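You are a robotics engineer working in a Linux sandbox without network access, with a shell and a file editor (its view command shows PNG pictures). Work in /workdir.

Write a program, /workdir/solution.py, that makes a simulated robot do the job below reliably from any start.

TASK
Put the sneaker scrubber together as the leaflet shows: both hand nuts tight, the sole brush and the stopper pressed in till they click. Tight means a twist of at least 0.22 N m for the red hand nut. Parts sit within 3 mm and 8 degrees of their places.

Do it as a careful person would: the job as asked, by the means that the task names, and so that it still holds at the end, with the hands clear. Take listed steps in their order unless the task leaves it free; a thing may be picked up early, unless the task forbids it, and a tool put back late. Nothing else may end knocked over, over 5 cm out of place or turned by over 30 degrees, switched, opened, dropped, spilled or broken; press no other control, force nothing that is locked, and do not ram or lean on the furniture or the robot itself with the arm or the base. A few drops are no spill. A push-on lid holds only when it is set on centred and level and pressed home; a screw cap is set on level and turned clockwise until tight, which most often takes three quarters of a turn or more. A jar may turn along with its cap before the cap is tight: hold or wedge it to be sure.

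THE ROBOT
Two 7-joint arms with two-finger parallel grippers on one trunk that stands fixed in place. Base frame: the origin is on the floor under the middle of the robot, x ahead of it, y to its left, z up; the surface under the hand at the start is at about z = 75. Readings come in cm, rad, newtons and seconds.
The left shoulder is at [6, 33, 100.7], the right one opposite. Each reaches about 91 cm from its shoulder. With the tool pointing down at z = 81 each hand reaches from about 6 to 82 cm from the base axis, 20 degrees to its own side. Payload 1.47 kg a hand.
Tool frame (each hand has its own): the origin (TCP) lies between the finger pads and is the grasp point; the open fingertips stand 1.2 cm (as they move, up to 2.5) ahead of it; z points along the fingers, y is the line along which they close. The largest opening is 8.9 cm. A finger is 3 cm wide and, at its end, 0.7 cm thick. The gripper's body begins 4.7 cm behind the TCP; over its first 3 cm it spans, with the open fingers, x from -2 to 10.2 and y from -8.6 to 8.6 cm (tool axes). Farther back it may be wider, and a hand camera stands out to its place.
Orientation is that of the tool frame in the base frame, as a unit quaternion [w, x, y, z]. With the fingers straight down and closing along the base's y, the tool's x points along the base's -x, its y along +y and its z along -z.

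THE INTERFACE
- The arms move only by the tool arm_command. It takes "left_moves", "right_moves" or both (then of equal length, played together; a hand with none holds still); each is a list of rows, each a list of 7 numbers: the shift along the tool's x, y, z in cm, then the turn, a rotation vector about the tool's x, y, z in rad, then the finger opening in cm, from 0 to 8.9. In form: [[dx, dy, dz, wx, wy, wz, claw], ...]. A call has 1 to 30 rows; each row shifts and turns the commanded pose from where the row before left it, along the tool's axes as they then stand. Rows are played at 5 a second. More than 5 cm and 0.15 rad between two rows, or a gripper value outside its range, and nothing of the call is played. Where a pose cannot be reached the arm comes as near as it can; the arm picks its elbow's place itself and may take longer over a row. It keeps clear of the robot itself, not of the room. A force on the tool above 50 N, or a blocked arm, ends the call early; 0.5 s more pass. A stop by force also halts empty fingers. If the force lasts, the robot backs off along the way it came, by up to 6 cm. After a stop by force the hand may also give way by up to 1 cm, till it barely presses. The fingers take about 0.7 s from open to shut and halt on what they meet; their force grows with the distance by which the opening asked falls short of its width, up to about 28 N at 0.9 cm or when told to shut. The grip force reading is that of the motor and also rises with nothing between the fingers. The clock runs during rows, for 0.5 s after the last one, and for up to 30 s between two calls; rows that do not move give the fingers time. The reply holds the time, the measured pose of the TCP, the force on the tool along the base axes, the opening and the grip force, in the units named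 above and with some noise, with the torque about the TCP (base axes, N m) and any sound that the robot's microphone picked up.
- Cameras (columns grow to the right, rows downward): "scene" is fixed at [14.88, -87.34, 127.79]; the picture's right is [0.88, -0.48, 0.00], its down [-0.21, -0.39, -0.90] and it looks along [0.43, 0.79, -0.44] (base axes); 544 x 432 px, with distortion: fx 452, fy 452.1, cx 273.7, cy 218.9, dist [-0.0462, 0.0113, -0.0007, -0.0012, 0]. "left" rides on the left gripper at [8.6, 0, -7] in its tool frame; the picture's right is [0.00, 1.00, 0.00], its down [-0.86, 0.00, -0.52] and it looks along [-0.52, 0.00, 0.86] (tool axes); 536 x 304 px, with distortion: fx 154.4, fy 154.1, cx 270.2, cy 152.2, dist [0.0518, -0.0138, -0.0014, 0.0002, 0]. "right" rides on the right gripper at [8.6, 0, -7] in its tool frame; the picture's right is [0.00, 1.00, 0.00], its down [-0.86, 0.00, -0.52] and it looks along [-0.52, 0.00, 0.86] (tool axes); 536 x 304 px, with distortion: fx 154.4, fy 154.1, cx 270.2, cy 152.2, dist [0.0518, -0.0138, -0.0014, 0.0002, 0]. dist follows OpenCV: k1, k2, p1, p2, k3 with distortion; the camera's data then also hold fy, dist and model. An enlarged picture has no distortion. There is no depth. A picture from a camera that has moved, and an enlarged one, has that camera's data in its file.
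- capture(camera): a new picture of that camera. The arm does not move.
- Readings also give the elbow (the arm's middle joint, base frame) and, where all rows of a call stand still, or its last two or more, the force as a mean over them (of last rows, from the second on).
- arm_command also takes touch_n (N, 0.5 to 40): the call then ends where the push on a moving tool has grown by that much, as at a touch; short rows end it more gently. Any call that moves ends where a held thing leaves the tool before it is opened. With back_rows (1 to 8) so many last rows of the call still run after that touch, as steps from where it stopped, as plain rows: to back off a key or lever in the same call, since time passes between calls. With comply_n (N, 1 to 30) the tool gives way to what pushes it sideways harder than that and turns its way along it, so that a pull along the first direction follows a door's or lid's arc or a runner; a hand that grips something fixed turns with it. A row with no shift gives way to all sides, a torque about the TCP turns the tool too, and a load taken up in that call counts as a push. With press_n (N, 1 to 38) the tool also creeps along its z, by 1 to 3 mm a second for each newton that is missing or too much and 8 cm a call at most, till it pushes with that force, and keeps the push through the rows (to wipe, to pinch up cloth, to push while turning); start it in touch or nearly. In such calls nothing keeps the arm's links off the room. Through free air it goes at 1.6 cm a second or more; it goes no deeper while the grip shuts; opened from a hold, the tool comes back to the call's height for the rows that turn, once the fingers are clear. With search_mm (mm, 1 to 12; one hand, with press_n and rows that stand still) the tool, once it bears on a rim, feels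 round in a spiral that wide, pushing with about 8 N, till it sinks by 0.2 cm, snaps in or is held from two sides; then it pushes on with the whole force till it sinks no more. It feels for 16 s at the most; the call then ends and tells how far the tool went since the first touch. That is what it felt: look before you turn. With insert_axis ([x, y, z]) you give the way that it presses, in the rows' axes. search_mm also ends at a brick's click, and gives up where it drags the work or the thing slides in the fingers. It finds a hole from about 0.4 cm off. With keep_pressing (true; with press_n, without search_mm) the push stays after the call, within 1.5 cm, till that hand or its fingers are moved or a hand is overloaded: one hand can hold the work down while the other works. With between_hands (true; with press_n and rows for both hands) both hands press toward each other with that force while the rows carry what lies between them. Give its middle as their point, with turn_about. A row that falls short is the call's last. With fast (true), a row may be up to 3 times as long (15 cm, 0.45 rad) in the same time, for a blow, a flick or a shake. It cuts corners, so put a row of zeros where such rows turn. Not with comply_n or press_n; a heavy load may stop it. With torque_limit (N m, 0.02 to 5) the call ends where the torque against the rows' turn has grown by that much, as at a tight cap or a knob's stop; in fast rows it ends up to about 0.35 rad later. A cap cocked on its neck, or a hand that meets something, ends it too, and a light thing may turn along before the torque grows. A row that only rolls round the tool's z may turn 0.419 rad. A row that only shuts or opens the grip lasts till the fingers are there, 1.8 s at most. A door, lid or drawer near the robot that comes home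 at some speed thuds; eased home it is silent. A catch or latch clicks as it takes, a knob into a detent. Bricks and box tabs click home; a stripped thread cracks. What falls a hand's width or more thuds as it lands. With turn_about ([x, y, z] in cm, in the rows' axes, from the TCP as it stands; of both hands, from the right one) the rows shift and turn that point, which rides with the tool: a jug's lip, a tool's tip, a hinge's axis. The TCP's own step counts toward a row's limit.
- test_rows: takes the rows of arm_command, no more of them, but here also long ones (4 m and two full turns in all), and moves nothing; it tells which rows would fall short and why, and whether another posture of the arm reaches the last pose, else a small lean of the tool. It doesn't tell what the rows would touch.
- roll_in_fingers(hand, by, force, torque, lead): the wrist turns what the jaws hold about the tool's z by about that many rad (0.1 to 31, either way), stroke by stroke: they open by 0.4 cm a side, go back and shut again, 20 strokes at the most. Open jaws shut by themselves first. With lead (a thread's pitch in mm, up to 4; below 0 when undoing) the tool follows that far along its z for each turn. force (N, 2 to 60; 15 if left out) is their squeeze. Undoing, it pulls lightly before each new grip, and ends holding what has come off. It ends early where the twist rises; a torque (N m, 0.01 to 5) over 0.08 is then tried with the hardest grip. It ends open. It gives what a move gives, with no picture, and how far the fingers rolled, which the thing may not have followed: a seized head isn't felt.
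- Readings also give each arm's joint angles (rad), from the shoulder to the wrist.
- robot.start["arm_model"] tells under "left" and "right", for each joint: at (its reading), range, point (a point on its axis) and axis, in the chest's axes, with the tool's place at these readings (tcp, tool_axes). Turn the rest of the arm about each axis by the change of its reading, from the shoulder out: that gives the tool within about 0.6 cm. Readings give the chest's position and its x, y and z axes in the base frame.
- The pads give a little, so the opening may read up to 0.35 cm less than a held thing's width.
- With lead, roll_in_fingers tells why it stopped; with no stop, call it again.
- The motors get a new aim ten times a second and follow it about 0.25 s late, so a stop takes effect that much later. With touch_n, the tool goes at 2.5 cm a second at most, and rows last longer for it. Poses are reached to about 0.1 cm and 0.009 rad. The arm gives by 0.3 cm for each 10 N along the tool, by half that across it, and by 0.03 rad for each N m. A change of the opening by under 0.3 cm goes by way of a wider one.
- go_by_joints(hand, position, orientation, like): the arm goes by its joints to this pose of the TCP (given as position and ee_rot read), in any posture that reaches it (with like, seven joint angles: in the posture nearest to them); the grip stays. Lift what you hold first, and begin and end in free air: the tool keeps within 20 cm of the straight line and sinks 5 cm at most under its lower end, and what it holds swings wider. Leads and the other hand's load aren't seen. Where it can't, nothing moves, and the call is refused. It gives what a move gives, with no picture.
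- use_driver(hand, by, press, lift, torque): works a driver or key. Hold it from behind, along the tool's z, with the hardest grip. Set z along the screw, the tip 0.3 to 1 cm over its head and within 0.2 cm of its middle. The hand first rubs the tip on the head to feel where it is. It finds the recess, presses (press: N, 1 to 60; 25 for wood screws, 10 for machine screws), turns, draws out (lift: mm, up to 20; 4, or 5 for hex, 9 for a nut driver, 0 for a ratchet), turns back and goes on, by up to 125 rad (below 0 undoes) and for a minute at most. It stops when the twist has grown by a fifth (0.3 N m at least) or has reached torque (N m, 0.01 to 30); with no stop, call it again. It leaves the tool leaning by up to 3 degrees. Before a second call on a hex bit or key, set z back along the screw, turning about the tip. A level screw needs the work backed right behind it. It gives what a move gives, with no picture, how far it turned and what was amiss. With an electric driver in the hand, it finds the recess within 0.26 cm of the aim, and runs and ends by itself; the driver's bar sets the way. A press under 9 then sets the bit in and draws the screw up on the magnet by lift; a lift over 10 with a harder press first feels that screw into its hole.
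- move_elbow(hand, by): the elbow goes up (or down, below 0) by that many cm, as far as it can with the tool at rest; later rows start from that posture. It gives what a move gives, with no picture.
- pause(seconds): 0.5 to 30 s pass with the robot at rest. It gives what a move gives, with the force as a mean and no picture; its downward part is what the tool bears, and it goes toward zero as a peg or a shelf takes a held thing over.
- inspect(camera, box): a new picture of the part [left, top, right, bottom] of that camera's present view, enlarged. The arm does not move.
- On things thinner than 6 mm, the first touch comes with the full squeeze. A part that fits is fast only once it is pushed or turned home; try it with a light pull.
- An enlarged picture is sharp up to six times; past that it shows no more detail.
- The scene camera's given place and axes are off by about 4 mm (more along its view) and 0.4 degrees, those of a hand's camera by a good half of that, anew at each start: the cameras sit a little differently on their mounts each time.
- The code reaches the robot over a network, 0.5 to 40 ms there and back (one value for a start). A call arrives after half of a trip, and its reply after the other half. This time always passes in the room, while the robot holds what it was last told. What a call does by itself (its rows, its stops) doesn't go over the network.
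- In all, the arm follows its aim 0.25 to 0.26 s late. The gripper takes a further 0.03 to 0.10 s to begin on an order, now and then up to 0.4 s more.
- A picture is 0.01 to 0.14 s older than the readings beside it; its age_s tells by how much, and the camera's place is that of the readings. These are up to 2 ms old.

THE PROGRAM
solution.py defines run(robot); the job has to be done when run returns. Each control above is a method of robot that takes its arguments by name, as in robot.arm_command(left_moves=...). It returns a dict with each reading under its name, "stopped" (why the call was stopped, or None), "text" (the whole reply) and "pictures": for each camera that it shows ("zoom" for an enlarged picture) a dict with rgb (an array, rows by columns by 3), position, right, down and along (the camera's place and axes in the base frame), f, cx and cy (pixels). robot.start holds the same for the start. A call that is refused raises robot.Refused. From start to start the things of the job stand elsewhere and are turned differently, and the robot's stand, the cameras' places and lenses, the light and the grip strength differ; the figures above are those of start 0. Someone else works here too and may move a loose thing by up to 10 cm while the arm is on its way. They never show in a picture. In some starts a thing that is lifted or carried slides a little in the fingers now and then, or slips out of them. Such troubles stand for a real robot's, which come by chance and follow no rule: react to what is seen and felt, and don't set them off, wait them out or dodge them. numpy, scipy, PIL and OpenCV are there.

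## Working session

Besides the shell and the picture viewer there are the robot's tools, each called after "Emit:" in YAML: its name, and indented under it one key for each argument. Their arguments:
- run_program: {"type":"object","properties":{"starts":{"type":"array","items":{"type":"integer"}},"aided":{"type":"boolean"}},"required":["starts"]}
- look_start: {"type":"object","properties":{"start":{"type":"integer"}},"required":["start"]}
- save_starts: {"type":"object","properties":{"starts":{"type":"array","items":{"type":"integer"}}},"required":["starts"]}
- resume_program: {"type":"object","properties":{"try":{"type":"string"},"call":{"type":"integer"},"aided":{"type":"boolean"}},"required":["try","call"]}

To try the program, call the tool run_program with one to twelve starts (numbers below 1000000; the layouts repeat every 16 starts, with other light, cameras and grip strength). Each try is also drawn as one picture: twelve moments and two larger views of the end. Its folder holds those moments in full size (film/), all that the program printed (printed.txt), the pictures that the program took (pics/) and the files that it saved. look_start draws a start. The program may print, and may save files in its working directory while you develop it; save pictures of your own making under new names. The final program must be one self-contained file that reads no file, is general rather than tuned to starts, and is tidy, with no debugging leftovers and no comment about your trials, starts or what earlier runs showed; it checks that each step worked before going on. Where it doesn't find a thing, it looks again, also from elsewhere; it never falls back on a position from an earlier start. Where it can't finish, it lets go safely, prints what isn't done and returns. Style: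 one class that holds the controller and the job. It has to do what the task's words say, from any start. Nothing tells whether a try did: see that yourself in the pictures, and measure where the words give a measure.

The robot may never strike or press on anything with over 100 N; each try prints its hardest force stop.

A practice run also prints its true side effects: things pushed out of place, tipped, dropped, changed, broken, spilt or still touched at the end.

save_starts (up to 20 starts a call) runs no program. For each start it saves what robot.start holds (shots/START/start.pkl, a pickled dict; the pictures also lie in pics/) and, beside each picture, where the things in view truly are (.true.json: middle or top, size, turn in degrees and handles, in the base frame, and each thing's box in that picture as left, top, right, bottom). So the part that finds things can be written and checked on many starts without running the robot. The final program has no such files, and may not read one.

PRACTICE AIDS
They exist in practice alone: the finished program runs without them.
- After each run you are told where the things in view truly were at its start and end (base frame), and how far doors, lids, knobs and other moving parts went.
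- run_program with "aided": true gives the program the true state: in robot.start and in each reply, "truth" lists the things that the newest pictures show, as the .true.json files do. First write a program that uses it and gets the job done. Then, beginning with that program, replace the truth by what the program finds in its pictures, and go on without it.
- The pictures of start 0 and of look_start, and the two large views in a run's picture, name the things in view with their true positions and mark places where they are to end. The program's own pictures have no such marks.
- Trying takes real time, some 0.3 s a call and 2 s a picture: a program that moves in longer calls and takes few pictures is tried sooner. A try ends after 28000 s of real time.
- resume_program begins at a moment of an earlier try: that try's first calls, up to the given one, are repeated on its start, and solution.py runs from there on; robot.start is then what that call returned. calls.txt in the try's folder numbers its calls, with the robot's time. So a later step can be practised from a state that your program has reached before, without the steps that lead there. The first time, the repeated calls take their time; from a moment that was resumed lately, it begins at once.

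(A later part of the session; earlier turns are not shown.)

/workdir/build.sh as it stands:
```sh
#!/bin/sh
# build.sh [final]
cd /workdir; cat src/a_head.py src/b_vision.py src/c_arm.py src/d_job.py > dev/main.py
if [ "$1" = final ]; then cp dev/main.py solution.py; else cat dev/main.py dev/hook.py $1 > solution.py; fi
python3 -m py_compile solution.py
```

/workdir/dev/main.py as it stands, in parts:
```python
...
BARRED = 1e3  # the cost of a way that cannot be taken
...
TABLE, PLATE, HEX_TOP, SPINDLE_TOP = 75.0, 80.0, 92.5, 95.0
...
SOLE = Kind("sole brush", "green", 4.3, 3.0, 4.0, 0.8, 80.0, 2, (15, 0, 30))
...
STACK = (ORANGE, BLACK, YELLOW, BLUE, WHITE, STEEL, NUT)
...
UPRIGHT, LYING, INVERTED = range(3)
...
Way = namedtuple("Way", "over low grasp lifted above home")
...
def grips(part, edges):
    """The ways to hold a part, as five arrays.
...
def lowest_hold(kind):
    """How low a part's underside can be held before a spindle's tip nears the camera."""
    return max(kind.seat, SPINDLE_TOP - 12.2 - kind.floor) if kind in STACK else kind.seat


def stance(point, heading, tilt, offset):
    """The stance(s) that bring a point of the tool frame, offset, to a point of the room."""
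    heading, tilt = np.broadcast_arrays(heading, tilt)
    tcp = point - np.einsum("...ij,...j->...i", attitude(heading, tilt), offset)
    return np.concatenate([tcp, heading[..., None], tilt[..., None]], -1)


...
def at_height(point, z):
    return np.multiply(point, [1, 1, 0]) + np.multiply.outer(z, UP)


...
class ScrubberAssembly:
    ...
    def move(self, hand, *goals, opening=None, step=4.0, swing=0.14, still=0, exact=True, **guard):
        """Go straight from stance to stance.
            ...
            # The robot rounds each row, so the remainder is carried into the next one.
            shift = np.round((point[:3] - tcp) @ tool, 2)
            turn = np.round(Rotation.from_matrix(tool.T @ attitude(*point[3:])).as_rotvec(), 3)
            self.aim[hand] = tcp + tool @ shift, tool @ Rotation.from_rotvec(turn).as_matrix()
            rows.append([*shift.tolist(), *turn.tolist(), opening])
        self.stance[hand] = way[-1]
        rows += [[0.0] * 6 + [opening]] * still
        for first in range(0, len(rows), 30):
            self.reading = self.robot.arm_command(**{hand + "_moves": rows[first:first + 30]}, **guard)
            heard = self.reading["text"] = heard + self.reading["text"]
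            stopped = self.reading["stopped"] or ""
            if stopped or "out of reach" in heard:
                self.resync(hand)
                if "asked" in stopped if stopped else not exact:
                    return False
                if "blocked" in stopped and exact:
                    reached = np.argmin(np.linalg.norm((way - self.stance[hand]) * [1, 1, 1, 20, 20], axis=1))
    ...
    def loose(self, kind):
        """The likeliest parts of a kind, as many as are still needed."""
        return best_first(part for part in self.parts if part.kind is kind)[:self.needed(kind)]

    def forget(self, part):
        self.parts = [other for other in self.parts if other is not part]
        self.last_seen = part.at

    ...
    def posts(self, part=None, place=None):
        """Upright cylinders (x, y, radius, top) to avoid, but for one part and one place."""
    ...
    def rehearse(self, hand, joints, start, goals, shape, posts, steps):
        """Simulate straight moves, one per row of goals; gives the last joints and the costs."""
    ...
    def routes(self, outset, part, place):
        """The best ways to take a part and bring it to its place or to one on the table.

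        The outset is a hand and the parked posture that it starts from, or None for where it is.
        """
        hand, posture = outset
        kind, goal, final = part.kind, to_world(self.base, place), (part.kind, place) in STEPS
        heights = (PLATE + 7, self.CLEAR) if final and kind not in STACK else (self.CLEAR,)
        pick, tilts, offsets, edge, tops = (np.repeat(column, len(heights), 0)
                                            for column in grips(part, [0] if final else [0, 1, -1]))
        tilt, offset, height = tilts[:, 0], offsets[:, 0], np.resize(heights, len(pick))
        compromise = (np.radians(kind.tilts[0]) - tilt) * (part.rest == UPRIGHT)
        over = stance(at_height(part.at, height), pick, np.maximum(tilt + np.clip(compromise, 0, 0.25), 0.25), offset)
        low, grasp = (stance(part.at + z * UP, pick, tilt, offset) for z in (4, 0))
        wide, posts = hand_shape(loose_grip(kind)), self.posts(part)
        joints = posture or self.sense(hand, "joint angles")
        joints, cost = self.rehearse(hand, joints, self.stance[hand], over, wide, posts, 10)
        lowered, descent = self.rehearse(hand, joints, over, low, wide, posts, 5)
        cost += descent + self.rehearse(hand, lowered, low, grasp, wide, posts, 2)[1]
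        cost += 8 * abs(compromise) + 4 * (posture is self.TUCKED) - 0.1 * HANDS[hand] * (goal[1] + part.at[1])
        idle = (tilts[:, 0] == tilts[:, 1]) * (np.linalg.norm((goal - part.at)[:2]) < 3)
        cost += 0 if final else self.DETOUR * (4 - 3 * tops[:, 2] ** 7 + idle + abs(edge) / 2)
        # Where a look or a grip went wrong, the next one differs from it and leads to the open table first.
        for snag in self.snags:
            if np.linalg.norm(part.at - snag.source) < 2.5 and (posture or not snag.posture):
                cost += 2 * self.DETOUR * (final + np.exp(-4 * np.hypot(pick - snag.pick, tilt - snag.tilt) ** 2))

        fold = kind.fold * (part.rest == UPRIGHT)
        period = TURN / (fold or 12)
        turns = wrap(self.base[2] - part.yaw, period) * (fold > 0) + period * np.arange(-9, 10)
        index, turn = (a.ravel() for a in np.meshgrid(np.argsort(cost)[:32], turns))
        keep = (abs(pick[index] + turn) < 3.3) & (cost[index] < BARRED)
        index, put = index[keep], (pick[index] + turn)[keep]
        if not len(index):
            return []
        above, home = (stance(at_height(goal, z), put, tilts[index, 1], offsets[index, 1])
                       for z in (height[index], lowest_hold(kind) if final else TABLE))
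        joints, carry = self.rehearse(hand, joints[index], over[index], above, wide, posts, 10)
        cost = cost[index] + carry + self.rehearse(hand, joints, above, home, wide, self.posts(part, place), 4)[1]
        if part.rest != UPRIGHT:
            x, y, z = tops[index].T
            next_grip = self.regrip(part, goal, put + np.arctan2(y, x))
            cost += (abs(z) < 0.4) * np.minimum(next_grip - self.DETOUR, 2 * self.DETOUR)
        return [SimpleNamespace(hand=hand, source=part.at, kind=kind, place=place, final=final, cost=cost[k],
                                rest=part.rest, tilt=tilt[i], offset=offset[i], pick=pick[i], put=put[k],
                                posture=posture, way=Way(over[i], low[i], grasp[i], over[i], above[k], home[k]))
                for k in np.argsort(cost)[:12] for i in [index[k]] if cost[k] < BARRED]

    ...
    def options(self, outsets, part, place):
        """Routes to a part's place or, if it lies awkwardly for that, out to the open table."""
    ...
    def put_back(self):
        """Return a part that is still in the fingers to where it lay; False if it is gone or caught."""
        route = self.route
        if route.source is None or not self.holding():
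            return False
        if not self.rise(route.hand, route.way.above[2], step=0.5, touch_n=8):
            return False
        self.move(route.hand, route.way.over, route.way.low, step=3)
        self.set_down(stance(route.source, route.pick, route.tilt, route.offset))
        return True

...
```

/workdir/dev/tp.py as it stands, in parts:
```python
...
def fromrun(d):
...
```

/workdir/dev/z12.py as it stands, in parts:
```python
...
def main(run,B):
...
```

View /workdir/m1.png

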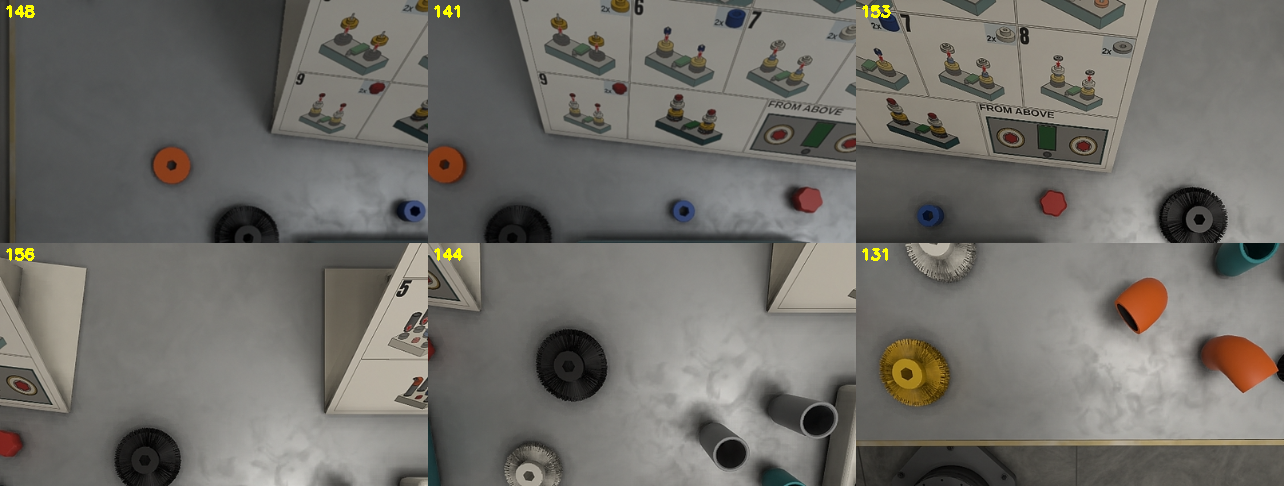

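```bash
cd /workdir && python3 - <<'EOF'
from dev.z12 import *
B2={64:B[48],65:B[49],66:B[50],67:B[51],68:B[52],69:B[53],70:B[54],71:B[55],73:B[57],74:(67.7,-5.7,92),79:(51,-6,-90)}
main('039',B2)
im=cv2.imread('m1.png');cv2.imwrite('m2.png',cv2.resize(im,None,fx=.7,fy=.7,interpolation=cv2.INTER_AREA))
EOF
python3 -m dev.pics 039_start65 | cut -c300-1900; sed -n 55,100p runs/039_start65/calls.txt | tr '\n' ';' | sed 's/arm_command/a/g'
```

```text
9,-1 z114 f480 | 39 69,-0 z118 f498 | 41 69,-1 z111 f421 | 46 57,-25 z102 f712 | 50 57,-25 z94 f932 | 56 64,-1 z97 f808 | 63 70,2 z120 f553 | 66 45,1 z112 f623 | 70 45,1 z93 f426 | 76 66,-1 z96 f316 | 90 70,2 z120 f553 | 92 46,1 z117 f412 | 96 46,2 z111 f610 | 100 46,2 z92 f407 | 110 70,2 z120 f553 | 112 72,26 z117 f412 | 116 72,28 z111 f623 | 120 72,28 z93 f428 | 126 66,-1 z96 f318 | 133 70,2 z120 f552 | 136 54,-16 z111 f808 | 140 54,-17 z93 f673 | 146 67,-11 z110 f508 | 153 68,-10 z112 f930 | 156 70,2 z120 f550 | 159 84,20 z111 f816 | 163 84,20 z93 f700 | 169 67,9 z110 f531 | 176 67,8 z112 f930 | 179 70,2 z120 f550 | 182 52,-39 z113 f629 | 186 52,-39 z95 f449 | 192 69,-8 z112 f342 | 199 69,-9 z113 f850 | 202 70,2 z120 f551 | 205 59,23 z114 f641 | 209 59,23 z95 f466 | 216 67,8 z112 f846 | 218 67,8 z115 f930 | 220 67,8 z119 f930 | 223 70,2 z120 f551 | 225 59,23 z117 f412 | 229 59,23 z113 f652 | 233 59,23 z94 f469 | 241 70,2 z120 f551 | 243 59,22 z117 f412 | 247 56,23 z113 f640 | 251 56,23 z95 f466 | 258 67,8 z112 f860 | 260 67,8 z116 f932 | 262 67,8 z120 f930 | 265 70,2 z120 f551 | 267 56,23 z117 f412 | 271 56,24 z113 f653 | 275 56,24 z94 f470 | 280 70,2 z120 f551 | 282 56,23 z117 f412 | 286 62,21 z113 f640 | 290 62,21 z95 f472 | 296 66,9 z112 f359 | 303 67,8 z113 f866 | 306 70,2 z120 f551 | 309 49,-26 z113 f654 | 313 49,-26 z95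 f479 | 319 69,-8 z112 f361 | 326 69,-10 z113 f804 | 329 70,2 z120 f550 | 332 59,41 z114 f665 | 336 59,40 z95 f488 | 342 66,8 z112 f379 | 349 67,8 z112 f817 | 352 70,2 z120 f551 | 355 79,-39 z111 f930 | 359 79,-39 z93 f898 | 365 67,-10 z110 f676 | 372
55 96.5 s a;56 96.6 s inspect;57 97.8 s a;58 102.1 s a;59 103.5 s a;60 105.6 s a;61 106.4 s a;62 109.0 s go_by_joints;63 109.0 s inspect;64 109.2 s test_rows;65 112.0 s a;66 112.0 s inspect;67 112.1 s test_rows;68 112.9 s a;69 115.4 s a;70 115.5 s inspect;71 118.8 s a;72 120.2 s a;73 123.9 s a;74 126.5 s a;75 128.6 s a;76 128.6 s inspect;77 129.8 s a;78 132.8 s a;79 139.2 s a;80 145.8 s a;81 146.9 s a;82 150.6 s a;83 151.4 s a;84 153.7 s a;85 154.6 s a;86 156.9 s a;87 157.7 s a;88 158.4 s a;89 160.4 s go_by_joints;90 160.4 s inspect;91 163.4 s a;92 163.4 s inspect;93 166.4 s go_by_joints;94 167.9 s test_rows;95 170.9 s a;96 170.9 s inspect;97 171.5 s test_rows;98 172.3 s a;99 174.8 s a;100 174.8 s inspect;
```

View /workdir/m2.png

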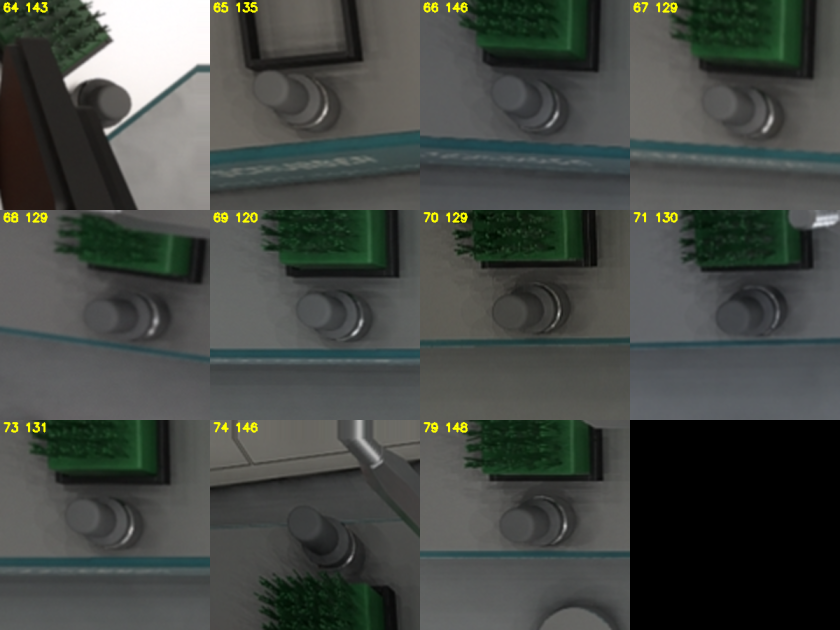

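```bash
cd /workdir && python3 -m dev.pics 039_start65 4 0.55 70 76 120 126
```

```text
(no output)
```

View /workdir/m1.png

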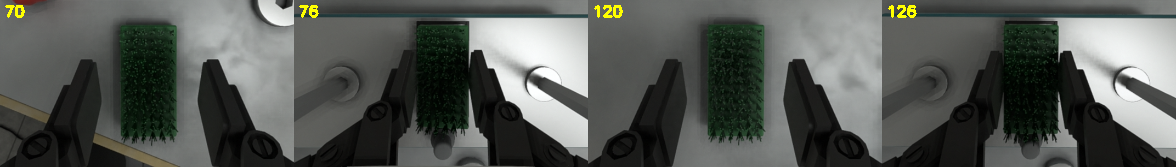

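```bash
cd /workdir && python3 - <<'EOF'
from dev.ed import *
sub(J,
('''        heights = (PLATE + 7, self.CLEAR) if final and kind not in STACK else (self.CLEAR,)
        pick, tilts, offsets, edge, tops = (np.repeat(column, len(heights), 0)
                                            for column in grips(part, [0] if final else [0, 1, -1]))
        tilt, offset, height = tilts[:, 0], offsets[:, 0], np.resize(heights, len(pick))
        compromise = (np.radians(kind.tilts[0]) - tilt) * (part.rest == UPRIGHT)
        over = stance(at_height(part.at, height), pick, np.maximum(tilt + np.clip(compromise, 0, 0.25), 0.25), offset)
''','''        pick, tilts, offsets, edge, tops = grips(part, [0] if final else [0, 1, -1])
        tilt, offset = tilts[:, 0], offsets[:, 0]
        compromise = (np.radians(kind.tilts[0]) - tilt) * (part.rest == UPRIGHT)
        looking = np.maximum(tilt + np.clip(compromise, 0, 0.25), 0.25)
        over = stance(at_height(part.at, self.CLEAR), pick, looking, offset)
'''),
('''        index, turn = (a.ravel() for a in np.meshgrid(np.argsort(cost)[:32], turns))
        keep = (abs(pick[index] + turn) < 3.3) & (cost[index] < BARRED)
        index, put = index[keep], (pick[index] + turn)[keep]
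        if not len(index):
            return []
        above, home = (stance(at_height(goal, z), put, tilts[index, 1], offsets[index, 1])
                       for z in (height[index], lowest_hold(kind) if final else TABLE))
        joints, carry = self.rehearse(hand, joints[index], over[index], above, wide, posts, 10)
        cost = cost[index] + carry + self.rehearse(hand, joints, above, home, wide, self.posts(part, place), 4)[1]
''','''        # A part is carried low where there is room, so that it cannot fall far.
        reach = SOLE.radius if kind.fold == 2 else kind.radius
        heights = [self.CLEAR] + ([] if final and kind in STACK else [z + 3 + reach for z in (PLATE, part.at[2])])
        index, turn, height = (a.ravel() for a in np.meshgrid(np.argsort(cost)[:32], turns, heights))
        keep = (abs(pick[index] + turn) < 3.3) & (cost[index] < BARRED) & (height > final * (PLATE + 3))
        index, put, height = index[keep], (pick[index] + turn)[keep], height[keep]
        if not len(index):
            return []
        lifted = over[index] + (low - over)[index] * (self.CLEAR - height[:, None]) / (self.CLEAR - part.at[2] - 4)
        above, home = (stance(at_height(goal, z), put, tilts[index, 1], offsets[index, 1])
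                       for z in (height, lowest_hold(kind) if final else TABLE))
        joints, carry = self.rehearse(hand, joints[index], lifted, above, np.vstack([[0, 0, 2, reach], wide]), posts, 14)
        cost = cost[index] + carry + self.rehearse(hand, joints, above, home, wide, self.posts(part, place), 4)[1]
        cost += 0.3 * (height - height.min())
'''),
("way=Way(over[i], low[i], grasp[i], over[i], above[k], home[k]))","way=Way(over[i], low[i], grasp[i], lifted[k], above[k], home[k]))"),
("        self.move(route.hand, route.way.over, route.way.low, step=3)\n","        self.move(route.hand, route.way.lifted, route.way.low, step=3)\n"))
EOF
./build.sh dev/x_tumble.py; awk 'length>120{print FILENAME": "FNR}' dev/main.py
cat > dev/w3.py <<'EOF'
from dev.tp import *
for d in open('dev/RUNS').read().split():
    j=fromrun(d);o=d[-2:]
    for _ in range(2):
        k,pl=j.todo[0];p=j.loose(k)[0];r=min(j.options(j.OUTSETS,p,pl),key=lambda r:r.cost)
        o+=f' | {k.name[:4]} {r.hand[0]} {"F" if r.final else "DETOUR"} c{r.cost:.1f} z{r.way.above[2]:.0f} {np.degrees([r.tilt,r.pick,r.put]).round()}'
        j.forget(p);j.todo.pop(0)
    print(o)
EOF
export OMP_NUM_THREADS=1 OPENBLAS_NUM_THREADS=1; python3 -m dev.w3
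```

```text
dev/main.py: 974
16 | stop r F c-1.4 z88 [ 45. -75. -45.] | sole r F c6.9 z91 [30. 68. -5.]
33 | stop r F c0.1 z88 [45.  5. 35.] | sole l F c8.2 z91 [30. 22.  6.]
18 | stop r F c0.4 z88 [ 45. -30. -30.] | sole r F c8.1 z91 [ 30. -22.  -3.]
19 | stop r F c-0.2 z88 [45. 10. 40.] | sole r F c7.9 z101 [15. 73. -4.]
36 | stop r F c-0.7 z88 [  45. -100.  -40.] | sole l F c6.5 z91 [  15. -131. -188.]
37 | stop l F c9.5 z102 [ 30. -60. -60.] | sole r F c7.9 z91 [ 15.  19. 180.]
22 | stop r F c-2.5 z88 [  45. -130.  -40.] | sole r F c6.5 z91 [ 15.  12. 181.]
23 | stop l F c2.4 z88 [45. 75. 15.] | sole r F c5.1 z91 [ 15. -36. 182.]
24 | stop r F c0.4 z88 [ 45. -40. -40.] | sole r F c6.7 z91 [ 15.   0. 182.]
25 | stop r F c3.7 z88 [45. -5. -5.] | sole r F c10.9 z91 [15. 90.  0.]
26 | stop r F c1.6 z88 [ 45. -30.   0.] | sole r F c4.1 z91 [15. 15.  2.]
27 | stop l F c2.1 z88 [45. 45. 15.] | sole r F c8.2 z91 [15. 90. -0.]
28 | stop r F c1.0 z88 [ 45. -60.   0.] | sole r F c5.0 z91 [15. 19.  6.]
29 | stop r F c7.1 z88 [30.  5. 65.] | sole r F c6.9 z91 [15.  7. -4.]
30 | stop r F c-1.3 z88 [ 45. -55. -25.] | sole r F c6.8 z91 [15. -6.  0.]
31 | stop l F c2.0 z88 [45. 55. 25.] | sole r F c5.5 z91 [ 15.  45. 180.]
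```

```bash
cd /workdir && python3 - <<'EOF'
from dev.ed import *
sub(J,('''        joints, carry = self.rehearse(hand, joints[index], lifted, above, np.vstack([[0, 0, 2, reach], wide]), posts, 14)
''','''        loaded = np.vstack([[0, 0, 2, reach], wide])
        joints, carry = self.rehearse(hand, joints[index], lifted, above, loaded, posts, 14)
'''))
EOF
./build.sh dev/x_tumble.py; awk 'length>120{print FILENAME": "FNR}' dev/main.py; cat dev/x_flip.py dev/x_sole.py
```

```text
def run(robot):
    job = ScrubberAssembly(robot); R = job.robot
    rng = np.random.default_rng(int(1000 * abs(robot.start["left_position"][0])))
    for hand in HANDS: job.rise(hand, 111.0)
    job.park_hands(); job.survey(); job.park_hands()
    def truth(kind):
        return [(t['centre'], t['tilt']) for t in R.truth if kind.name.split()[0] in t['name'] and kind.name.split()[-1] in t['name']]
    p = job.loose(SOLE)[0]; job.forget(p); p = p._replace(rest=INVERTED)
    for go in range(2):
        try:
            job.route = r = job.choose(job.options(job.OUTSETS, p, STEPS[1][1]))
            job.move(r.hand, r.way.over, opening=loose_grip(r.kind), still=3)
            job.pick(p); job.move(r.hand, r.way.lifted, r.way.above, step=3); job.set_down(r.way.home)
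        except RuntimeError as e:
            print('setup', e); job.clear_hands(); break
        job.park_hands()
        ax = {0: UP, 2: -UP, 1: Rotation.from_euler('yz', [lean(SOLE), p.yaw]).apply(UP)}[p.rest]
        ax = attitude(*r.way.home[3:]) @ (ax @ attitude(*r.way.grasp[3:]))
        rest = LYING if abs(ax[2]) < .5 else INVERTED
        p = p._replace(at=at_height(to_world(job.base, r.place), 75), rest=rest, yaw=np.arctan2(ax[1], ax[0]) if rest == LYING else p.yaw + r.put - r.pick)
    pick = job.pick
    def picking(part):
        r = job.route
        print('  pick', part.kind.name[:5], 'ULI'[part.rest], part.at[:2].round(), np.degrees([r.tilt, r.way.home[4]]).round(), 'final' if r.final else 'detour', [t[1] for t in truth(part.kind)])
        pick(part); _p(job, 'PICKED', job.sense(r.hand, 'gripper_width'))
        if r.final and part.kind in WHEELS:
            job.ok = True; raise RuntimeError('OK')
    job.pick = picking
    print('sole', any(job.attempt(*STEPS[1]) for _ in range(12))); job.todo.pop(1)
    for i in (4, 6, 10):
        kind, place = STEPS[i + rng.integers(2)]; job.ok = False; job.snags = []
        side = to_world(job.base, place)[1] - job.base[1]
        p, *others = sorted(job.loose(kind), key=lambda p: -side * p.at[1])
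        job.forget(p); job.parts.append(p._replace(rest=INVERTED))
        loose = ScrubberAssembly.loose
        job.needed = lambda k: 1 if k is kind else ScrubberAssembly.needed(job, k)
        job.loose = lambda k: best_first(q for q in job.parts if q.kind is k and not overlaps(q, others))[:1]
        for _ in range(8):
            job.attempt(kind, place)
            if job.ok: break

def run(robot):
    job = ScrubberAssembly(robot); R = job.robot
    rng = np.random.default_rng(int(1000 * abs(robot.start["left_position"][0])))
    for hand in HANDS: job.rise(hand, 111.0)
    job.park_hands(); job.survey(); job.park_hands()
    def truth():
        return [t for t in R.truth if 'sole' in t['name']]
    p = job.loose(SOLE)[0]; job.forget(p); p = p._replace(rest=INVERTED)
    for go in range(4):
        try:
            job.route = r = job.choose(job.options(job.OUTSETS, p, STEPS[1][1]))
            job.move(r.hand, r.way.over, opening=loose_grip(r.kind), still=3)
            job.look(r.hand, p.at + 3 * UP, 8.3); _p(job, 'OVER', truth())
            job.pick(p)
            job.move(r.hand, r.way.lifted, r.way.above, step=3)
            _p(job, 'roll', np.degrees([r.tilt, r.way.home[4]]), r.kind.width, job.sense(r.hand, 'gripper_width'))
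            job.set_down(r.way.home)
        except RuntimeError as e:
            print(e); job.clear_hands(); return
        job.park_hands()
        ax = {0: UP, 2: -UP, 1: Rotation.from_euler('yz', [lean(SOLE), p.yaw]).apply(UP)}[p.rest]
        ax = attitude(*r.way.home[3:]) @ (ax @ attitude(*r.way.grasp[3:]))
        at = at_height(to_world(job.base, r.place), 75)
        rest = LYING if abs(ax[2]) < .5 else INVERTED
        p = p._replace(at=at, rest=rest, yaw=np.arctan2(ax[1], ax[0]) if rest == LYING else p.yaw + r.put - r.pick)
        for k in range(3):
            job.overlook(*np.clip(at[:2] + (k > 0) * rng.uniform(-1, 1, 2) * [11, 20], (36, -42), (76, 26))); _p(job, 'FAR', p.at, np.degrees(p.yaw), truth())
            job.park_hands()
        t = truth()[0]; p = p._replace(at=at_height(t['centre'], 75)); print(t['centre'], t['tilt'], t['yaw'])
        hand = 'left' if at[1] > 5 else 'right'
        for k in range(2):
            tilt = rng.uniform(.25, 1.1)
            job.move(hand, stance(at_height(p.at + rng.uniform(-2, 2, 3), 98.5), rng.uniform(-.9, .9), tilt, grip_offset(SOLE, .3)), opening=8.9, still=3, exact=False)
            job.look(hand, p.at + 3 * UP, 8.3); _p(job, 'NEAR', truth())
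        job.park_hands()
```

Emit:
run_program:
  starts: [7,11]
  aided: true

```text
start 7: the program ran to its end; ended at 2212 s after 1127 calls; force stops 0; side effects: scrub nut on the floor; picture: runs/040_start7/film.png
truly, at the start (base frame, cm): scrubber base middle [48.5, -9.2, 85.0], turned -88.0 degrees; orange splash ring middle [31.5, -13.0, 75.5], turned 36.0 degrees; orange splash ring middle [72.6, 21.2, 75.5], turned 116.0 degrees; black brush middle [48.1, 15.7, 76.6], turned -92.0 degrees; black brush middle [33.2, -43.7, 76.6], turned 132.0 degrees; yellow brush middle [34.3, -24.9, 76.6], turned -57.0 degrees; yellow brush middle [40.0, 27.4, 76.6], turned -96.0 degrees; blue spacer middle [61.6, -7.3, 75.9], turned -19.0 degrees; blue spacer middle [61.9, -41.8, 75.9], turned 21.0 degrees; white brush middle [34.4, 9.7, 76.6], turned -83.0 degrees; white brush middle [50.9, -35.1, 76.6], turned 163.0 degrees; steel clamp ring middle [50.4, -47.1, 75.4], turned -94.0 degrees; steel clamp ring middle [53.0, 25.0, 75.4], turned -112.0 degrees; red hand nut middle [56.7, 13.0, 76.2], turned -45.0 degrees; red hand nut middle [62.4, -25.6, 76.2], turned -77.0 degrees; green sole brush middle [30.7, -3.1, 76.5], turned 54.0 degrees
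truly, at the end (base frame, cm): scrubber base middle [48.5, -9.2, 85.0], turned -88.0 degrees; orange splash ring middle [31.5, -13.0, 75.5], turned 36.0 degrees; orange splash ring middle [72.6, 21.2, 75.5], turned 116.0 degrees; black brush middle [51.9, 15.3, 76.6], turned -77.0 degrees; black brush middle [33.2, -43.8, 76.6], turned 132.0 degrees; yellow brush middle [34.3, -24.9, 76.6], turned -57.0 degrees; yellow brush middle [40.0, 27.4, 76.6], turned -96.0 degrees; blue spacer middle [61.6, -7.3, 75.9], turned -19.0 degrees; blue spacer middle [76.1, -32.1, 75.9], turned -122.0 degrees; white brush middle [34.4, 9.7, 76.6], turned -83.0 degrees; white brush middle [50.9, -35.1, 76.6], turned 163.0 degrees; steel clamp ring middle [50.4, -47.1, 75.4], turned -94.0 degrees; steel clamp ring middle [53.0, 25.0, 75.4], turned -112.0 degrees; red hand nut middle [44.0, -42.5, 76.2], turned -66.0 degrees; red hand nut middle [-131.6, -157.2, 1.7], turned 43.0 degrees; green sole brush middle [30.7, -3.1, 76.5], turned 54.0 degrees
  picked stopper rest 0 [32.52 17.81] tilt 45 final
stopper: DROPPED
  picked stopper rest 1 [26.59 15.26] tilt 20 detour
  picked stopper rest 1 [32.58 17.94] tilt -35 detour
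stopper: the hand met something
stopper: the hand met something
stopper: the grip missed
stopper: the grip missed
stopper: it is not where it was
stopper: the grip missed
  picked blue spacer rest 0 [ 61.87 -41.82] tilt 45 final
blue spacer: DROPPED
  picked blue spacer rest 0 [ 68.03 -38.57] tilt 45 final
blue spacer: DROPPED
  picked blue spacer rest 0 [ 72.88 -34.72] tilt 45 final
blue spacer: DROPPED
  picked hand nut rest 0 [ 62.33 -25.61] tilt 45 final
hand nut: DROPPED
  picked hand nut rest 1 [ 62.17 -32.7 ] tilt 55 detour
  picked hand nut rest 0 [ 42.27 -39.44] tilt 45 final
hand nut: DROPPED
  picked hand nut rest 0 [ 42.62 -38.37] tilt 45 final
hand nut: DROPPED
  picked hand nut rest 0 [56.69 13.03] tilt 30 final
hand nut: DROPPED
  picked hand nut rest 1 [56.86 13.02] tilt 0 detour
hand nut: the hand met something
hand nut: the hand met something
  picked hand nut rest 1 [44.97 11.62] tilt 45 detour
  picked hand nut rest 1 [ 41.95 -39.59] tilt -35 detour
  picked hand nut rest 0 [ 42.21 -39.37] tilt 45 final
hand nut: DROPPED
  picked hand nut rest 1 [ 38.94 -34.12] tilt -35 detour
  picked hand nut rest 0 [ 42.19 -39.44] tilt 45 final
hand nut: DROPPED
hand nut: it lies another way up than it seemed from afar

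start 11: the program ran to its end; ended at 473 s after 206 calls; force stops 0; side effects: none; picture: runs/040_start11/film.png
truly, at the start (base frame, cm): scrubber base middle [66.0, -1.0, 85.0], turned -90.0 degrees; orange splash ring middle [46.1, -7.9, 75.5], turned 25.0 degrees; orange splash ring middle [82.4, 31.2, 75.5], turned 77.0 degrees; black brush middle [72.9, 21.4, 76.6], turned -98.0 degrees; black brush middle [75.7, -34.0, 76.6], turned 180.0 degrees; yellow brush middle [48.8, -23.6, 76.6], turned -87.0 degrees; yellow brush middle [53.8, 42.6, 76.6], turned 119.0 degrees; blue spacer middle [49.1, 9.3, 75.9], turned 41.0 degrees; blue spacer middle [76.3, -0.1, 75.9], turned -77.0 degrees; white brush middle [45.2, 18.5, 76.6], turned -106.0 degrees; white brush middle [62.4, -28.3, 76.6], turned -131.0 degrees; steel clamp ring middle [55.0, -3.0, 75.4], turned 84.0 degrees; steel clamp ring middle [63.9, 37.4, 75.4], turned -176.0 degrees; red hand nut middle [55.6, -14.5, 76.2], turned 73.0 degrees; red hand nut middle [77.8, -16.1, 76.2], turned -133.0 degrees; green sole brush middle [44.9, 0.8, 76.5], turned -1.0 degrees
truly, at the end (base frame, cm): scrubber base middle [66.0, -1.0, 85.0], turned -90.0 degrees; orange splash ring middle [46.1, -7.9, 75.5], turned 25.0 degrees; orange splash ring middle [82.4, 31.2, 75.5], turned 77.0 degrees; black brush middle [72.9, 21.4, 76.6], turned -98.0 degrees; black brush middle [75.7, -34.0, 76.6], turned 180.0 degrees; yellow brush middle [48.8, -23.6, 76.6], turned -87.0 degrees; yellow brush middle [53.8, 42.6, 76.6], turned 119.0 degrees; blue spacer middle [49.1, 9.3, 75.9], turned 41.0 degrees; blue spacer middle [76.3, -0.1, 75.9], turned -77.0 degrees; white brush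 middle [45.2, 18.5, 76.6], turned -106.0 degrees; white brush middle [62.4, -28.3, 76.6], turned -131.0 degrees; steel clamp ring middle [55.0, -3.0, 75.4], turned 84.0 degrees; steel clamp ring middle [63.9, 37.4, 75.4], turned -176.0 degrees; red hand nut middle [55.6, -14.5, 76.2], turned 73.0 degrees; red hand nut middle [77.8, -16.1, 76.2], turned -133.0 degrees; green sole brush middle [44.9, 0.8, 76.5], turned -1.0 degrees
  picked stopper rest 0 [55.21  9.18] tilt 45 final
stopper: DROPPED
stopper: it is not where it was
  picked stopper rest 1 [53.14  6.83] tilt 0 detour
stopper: it is not where it was
stopper: it is not where it was
  picked stopper rest 1 [54.56 19.81] tilt -35 detour
  picked stopper rest 2 [55.03 20.25] tilt 65 detour
stopper: stopped in row 1 (left hand): the arm was blocked (forearm on something outside); the commanded pose is now the measured one
```

```bash
cd /workdir; for r in 7 11; do echo == $r; grep -E "stopper|stopped|stop at|SETBACK|heard" runs/040_start$r/log.txt | grep -v "\[('" | sed "s/('DETOUR', array(/D/; s/tilt.pick.put//" | cut -c1-130 | awk '{n=substr($2,2)+0} n<215' | grep -v "NONE$" ; done
```

```text
== 7
   73.6 #43 route stopper left dq 0.01 cost 2.3  [45. 75. 15.] 
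   78.7 #45   spot stopper [32.55 17.82 75.  ] [-0.03 -0.    0.  ] yaw -6.3 score 0.60 
   78.7 #46 route stopper left cost 1.3  [45. 85. -5.] 
   84.5 #49   spot stopper [32.52 17.81 75.  ] [-0.06 -0.01  0.  ] yaw -26.9 score 0.51 
   93.0 #53 !!! SETBACK in install DROPPED [6.05, 8.89]
  101.3 #61   spot stopper [26.64 15.24 75.  ] [0.02 0.01 0.  ] yaw 290.8 score 0.63 LYING
  111.2 #65 route stopper left dq 0.02 cost 61.9  [ 20.  75. 135.] D[32.55, 17.82,  0.  ]))
  125.4 #67   spot stopper [26.66 15.24 75.  ] [-0.07  0.01  0.  ] yaw 290.8 score 0.56 LYING
  125.4 #68 route stopper left cost 61.1  [ 20.  75. 135.] D[32.55, 17.82,  0.  ]))
  148.7 #75    > arm_command ['stopped in row 12 (left hand): TOUCH']
  161.5 #83   spot stopper [32.63 17.95 75.  ] [-0.04 -0.01  0.  ] yaw 340.5 score 0.66 LYING
  170.1 #86 route stopper left dq 0.01 cost 33.0  [ -35.  -10. -160.] D[44.62, 15.4 ,  0.  ]))
  183.1 #88   spot stopper [32.59 17.94 75.  ] [-0. -0.  0.] yaw 340.5 score 0.62 LYING
  183.1 #89 route stopper left cost 32.7  [ -35.  -10. -160.] D[44.62, 15.4 ,  0.  ]))
  202.8 #96    > arm_command ['stopped in row 4 (left hand): TOUCH']
  213.4 #104   spot stopper [44.24 15.65 75.  ] [ 0.48 -0.42  0.  ] yaw -11.6 score 0.52 
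  220.8 #106 route stopper right dq 0.01 cost 268.8  [ 45.  60. -30.] 
  233.4 #108   spot stopper [44.71 15.23 75.  ] [-0.09 -0.03  0.  ] yaw -16.2 score 0.49 
  233.4 #109 route stopper right cost 266.9  [ 45.  60. -30.] 
  249.1 #112   spot stopper [44.62 15.2  75.  ] [ 0.15 -0.15  0.  ] yaw -17.4 score 0.40 
  249.1 #113    > arm_command ['stopped in row 11 (right hand): TOUCH']
  251.9 #113      stop at [ 0.73 24.58 75.8 ] F [-0.1  0.1  1.3]
  251.9 #113 !!! SETBACK in install the hand met something [8.89, 2.75]
  283.1 #127 route stopper leftT dq 0.04 cost 280.2  [  30.  -95. -125.] D[37.26, 18.56,  0.  ]))
  286.6 #129   spot stopper [44.87 15.96 75.  ] [ 0.24 -0.38  0.  ] yaw 12.1 score 0.48 
  286.6 #130 route stopper left cost 278.0  [  30.  -90. -120.] D[37.26, 18.56,  0.  ]))
  301.3 #133   spot stopper [45.1  15.58 75.  ] [-0.12  0.5   0.  ] yaw -24.9 score 0.39 
  301.3 #134    > arm_command ['stopped in row 8 (left hand): TOUCH']
  303.5 #134      stop at [ 7.88 -2.6  77.02] F [-0.3  0.2  1. ]
  303.5 #134 !!! SETBACK in install the hand met something [2.74, 3.19]
  325.6 #147 route stopper left dq 0.02 cost 281.9  [ 20. 105. 105.] D[37.26, 18.56,  0.  ]))
  339.7 #149   spot stopper [44.89 15.93 75.  ] [ 0.26 -0.73  0.  ] yaw -1.8 score 0.49 
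  339.7 #150 route stopper left cost 282.9  [ 30. 140. 140.] D[37.26, 18.56,  0.  ]))
  356.1 #153   spot stopper [45.15 15.2  75.  ] [ 0.47 -0.08  0.  ] yaw -6.4 score 0.40 
  356.1 #154    > arm_command ['stopped in row 11 (left hand): TOUCH']
  358.9 #154      stop at [ 8.27 -3.38 75.75] F [-0.1 -0.2  1. ]
  360.9 #156 !!! SETBACK in install the grip missed [2.04, 3.19]
  372.8 #165 route stopper left dq 0.01 cost 287.2  [-12. -55. -55.] D[37.26, 18.56,  0.  ]))
  385.9 #167   spot stopper [45.6  15.09 75.  ] [-0.17  0.26  0.  ] yaw 23.3 score 0.55 
  385.9 #168 route stopper left cost 282.2  [  30. -145. -115.] D[37.26, 18.56,  0.  ]))
  402.8 #171   spot stopper [45.43 15.35 75.  ] [ 0.75 -0.11  0.  ] yaw -9.1 score 0.43 
  402.8 #172    > arm_command ['stopped in row 12 (left hand): TOUCH']
  405.6 #172      stop at [ 9.07 -3.42 75.75] F [-0.1  0.9  0.4]
  407.7 #174 !!! SETBACK in install the grip missed [2.11, 3.19]
  419.4 #183 route stopper left dq 0.01 cost 287.0  [ 20. -45. -75.] D[40.36, 16.73,  0.  ]))
  433.4 #185   spot stopper [46.   14.89 75.  ] [-0.12  0.26  0.  ] yaw -22.5 score 0.50 
  433.4 #186 route stopper left cost 286.7  [-12. -55. -55.] D[40.36, 16.73,  0.  ]))
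  449.8 #189 !!! SETBACK in install it is not where it was [2.76, 3.19]
  459.9 #198 route stopper left dq 0.02 cost 287.9  [10. 95. 95.] D[40.36, 16.73,  0.  ]))
  475.0 #200   spot stopper [46.04 14.92 75.  ] [-0.1  -0.26  0.  ] yaw -29.3 score 0.52 
  475.0 #201 route stopper left cost 285.4  [10. 95. 95.] D[40.36, 16.73,  0.  ]))
  490.2 #204   spot stopper [45.94 14.66 75.  ] [-0.09 -0.91  0.  ] yaw 23.8 score 0.41 
  490.2 #205    > arm_command ['stopped in row 10 (left hand): TOUCH']
  492.8 #205      stop at [ 5.49 -2.78 76.  ] F [-0.2 -0.4  0.5]
  494.9 #207 !!! SETBACK in install the grip missed [2.05, 3.19]
== 11
   74.4 #44 route stopper left dq 0.01 cost 2.1  [45. 45. 15.] 
   78.5 #46   spot stopper [55.22  9.18 75.  ] [-0.01  0.    0.  ] yaw -19.1 score 0.58 
   78.5 #47 route stopper left cost 1.1  [45. 45. 15.] 
   85.0 #50   spot stopper [55.21  9.18 75.  ] [ 0.04 -0.08  0.  ] yaw -27.7 score 0.47 
   93.8 #54 !!! SETBACK in install DROPPED [5.97, 8.85]
  102.6 #62   spot stopper [53.2   6.83 75.  ] [0.03 0.01 0.  ] yaw 42.6 score 0.40 LYING
  118.2 #69   spot stopper [53.17  6.92 75.  ] [-0.04 -0.03  0.  ] yaw 35.5 score 0.46 LYING
  138.7 #72 route stopper leftT dq 0.04 cost 55.5  [-35.  40. -20.] D[63.85, 24.8 ,  0.  ]))
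  141.2 #74 !!! SETBACK in install it is not where it was [3.44, 8.85]
  150.5 #82   spot stopper [53.36  7.19 75.  ] [-0.23 -0.31  0.  ] yaw 42.6 score 0.44 LYING
  161.2 #87   spot stopper [53.38  7.12 75.  ] [-0.23 -0.26  0.  ] yaw 35.5 score 0.47 LYING
  169.7 #89 route stopper left dq 0.02 cost 59.8  [ 10. -40.  50.] D[49.55, 30.51,  0.  ]))
  183.8 #91   spot stopper [53.15  6.86 75.  ] [-0.01 -0.03  0.  ] yaw 42.6 score 0.43 LYING
  183.8 #92 route stopper left cost 59.5  [  0. -35. -35.] D[54.41, 19.8 ,  0.  ]))
  205.4 #99    > arm_command ['stopped in row 12 (left hand): TOUCH']
  216.2 #107   spot stopper [54.48 19.89 75.  ] [-0.26 -0.28  0.  ] yaw 42.6 score 0.42 LYING
  227.1 #112   spot stopper [54.2  19.58 75.  ] [ 0.05 -0.03  0.  ] yaw 35.5 score 0.42 LYING
  236.7 #117   spot stopper [54.1  19.46 75.  ] [ 0.02 -0.    0.  ] yaw 49.7 score 0.49 LYING
  256.9 #121 route stopper leftT dq 0.04 cost 23.6  [  65. -130.  -70.] D[49.55, 30.51,  0.  ]))
  261.5 #123 !!! SETBACK in install it is not where it was [3.43, 8.85]
  270.8 #131   spot stopper [54.45 19.87 75.  ] [-0.3  -0.23  0.  ] yaw 42.6 score 0.43 LYING
  281.4 #137   spot stopper [54.19 19.7  75.  ] [ 0.   -0.07  0.  ] yaw 35.5 score 0.42 LYING
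  293.1 #142   spot stopper [54.39 19.73 75.  ] [-0.22 -0.28  0.  ] yaw 49.7 score 0.49 LYING
  314.8 #145 route stopper leftT dq 0.04 cost 30.1  [ -35.   50. -130.] D[54.41, 19.8 ,  0.  ]))
  317.3 #147 !!! SETBACK in install it is not where it was [3.38, 8.85]
  324.8 #155   spot stopper [54.5  19.86 75.  ] [-0.01 -0.03  0.  ] yaw 234.1 score 0.43 LYING
  346.4 #165   spot stopper [54.31 19.37 75.  ] [-0.12  0.15  0.  ] yaw 49.7 score 0.50 LYING
  356.0 #168 route stopper left dq 0.02 cost 57.5  [  0. -25. -85.] D[49.55, 30.51,  0.  ]))
  368.8 #170   spot stopper [54.19 19.51 75.  ] [0.37 0.29 0.  ] yaw 234.1 score 0.40 LYING
  368.8 #171 route stopper left cost 29.8  [ -35. -130. -130.] D[54.41, 19.8 ,  0.  ]))
  396.5 #178    > arm_command ['stopped in row 12 (left hand): TOUCH']
  408.7 #186   spot stopper [55.16 20.85 75.  ] [-0.13 -0.49  0.  ] yaw 12.9 score 0.58 INVERTED
  431.7 #191 route stopper leftT dq 0.04 cost 64.0  [  65.  -80. -170.] D[49.55, 30.51,  0.  ]))
  435.1 #193   spot stopper [55.03 20.35 75.  ] [ 0.01 -0.11  0.  ] yaw -2.4 score 0.46 INVERTED
  435.1 #194 route stopper left cost 58.9  [  65.  -80. -170.] D[49.55, 30.51,  0.  ]))
  459.7 #201    > arm_command ['stopped in row 12 (left hand): TOUCH']
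  466.2 #204    > arm_command ['the left forearm leant on something, up to 69 N', 'hardest press of base, trunk or arm so far: 69 
  468.7 #204 !!! SETBACK in install stopped in row 1 (left hand): the arm was blocked (forearm on something outside); the commande
```

```bash
cd /workdir && python3 -m dev.show 040_start7 4 0.55 82 103 104 112; cp m1.png m2.png; python3 -m dev.show 040_start11 4 0.55 62 74 91 107 117 123 147 170; python3 -c "
import cv2,numpy as np
a,b=cv2.imread('m2.png'),cv2.imread('m1.png');w=min(a.shape[1],b.shape[1]);cv2.imwrite('m1.png',np.vstack([a[:,:w],b[:,:w]]))"; grep -E "#(19[4-9]|20[0-6]) " runs/040_start11/log.txt | cut -c1-250
```

```text
  435.1 #194 route stopper left cost 58.9 tilt/pick/put [  65.  -80. -170.] ('DETOUR', array([49.55, 30.51,  0.  ]))
  459.7 #201    > arm_command ['stopped in row 12 (left hand): TOUCH']
  466.2 #203 TRUTH []
  466.2 #204    > arm_command ['the left forearm leant on something, up to 69 N', 'hardest press of base, trunk or arm so far: 69 N', 'stopped in row 1 (left hand): the arm was blocked (forearm on something outside)']
  468.7 #204 !!! SETBACK in install stopped in row 1 (left hand): the arm was blocked (forearm on something outside); the commanded pose is now the measured one [3.42, 8.85]
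  468.7 #205    > arm_command ['hardest press of base, trunk or arm so far: 69 N']
  469.4 #206    > go_by_joints ['hardest press of base, trunk or arm so far: 69 N']
  472.6 #206 TRUTH []
```

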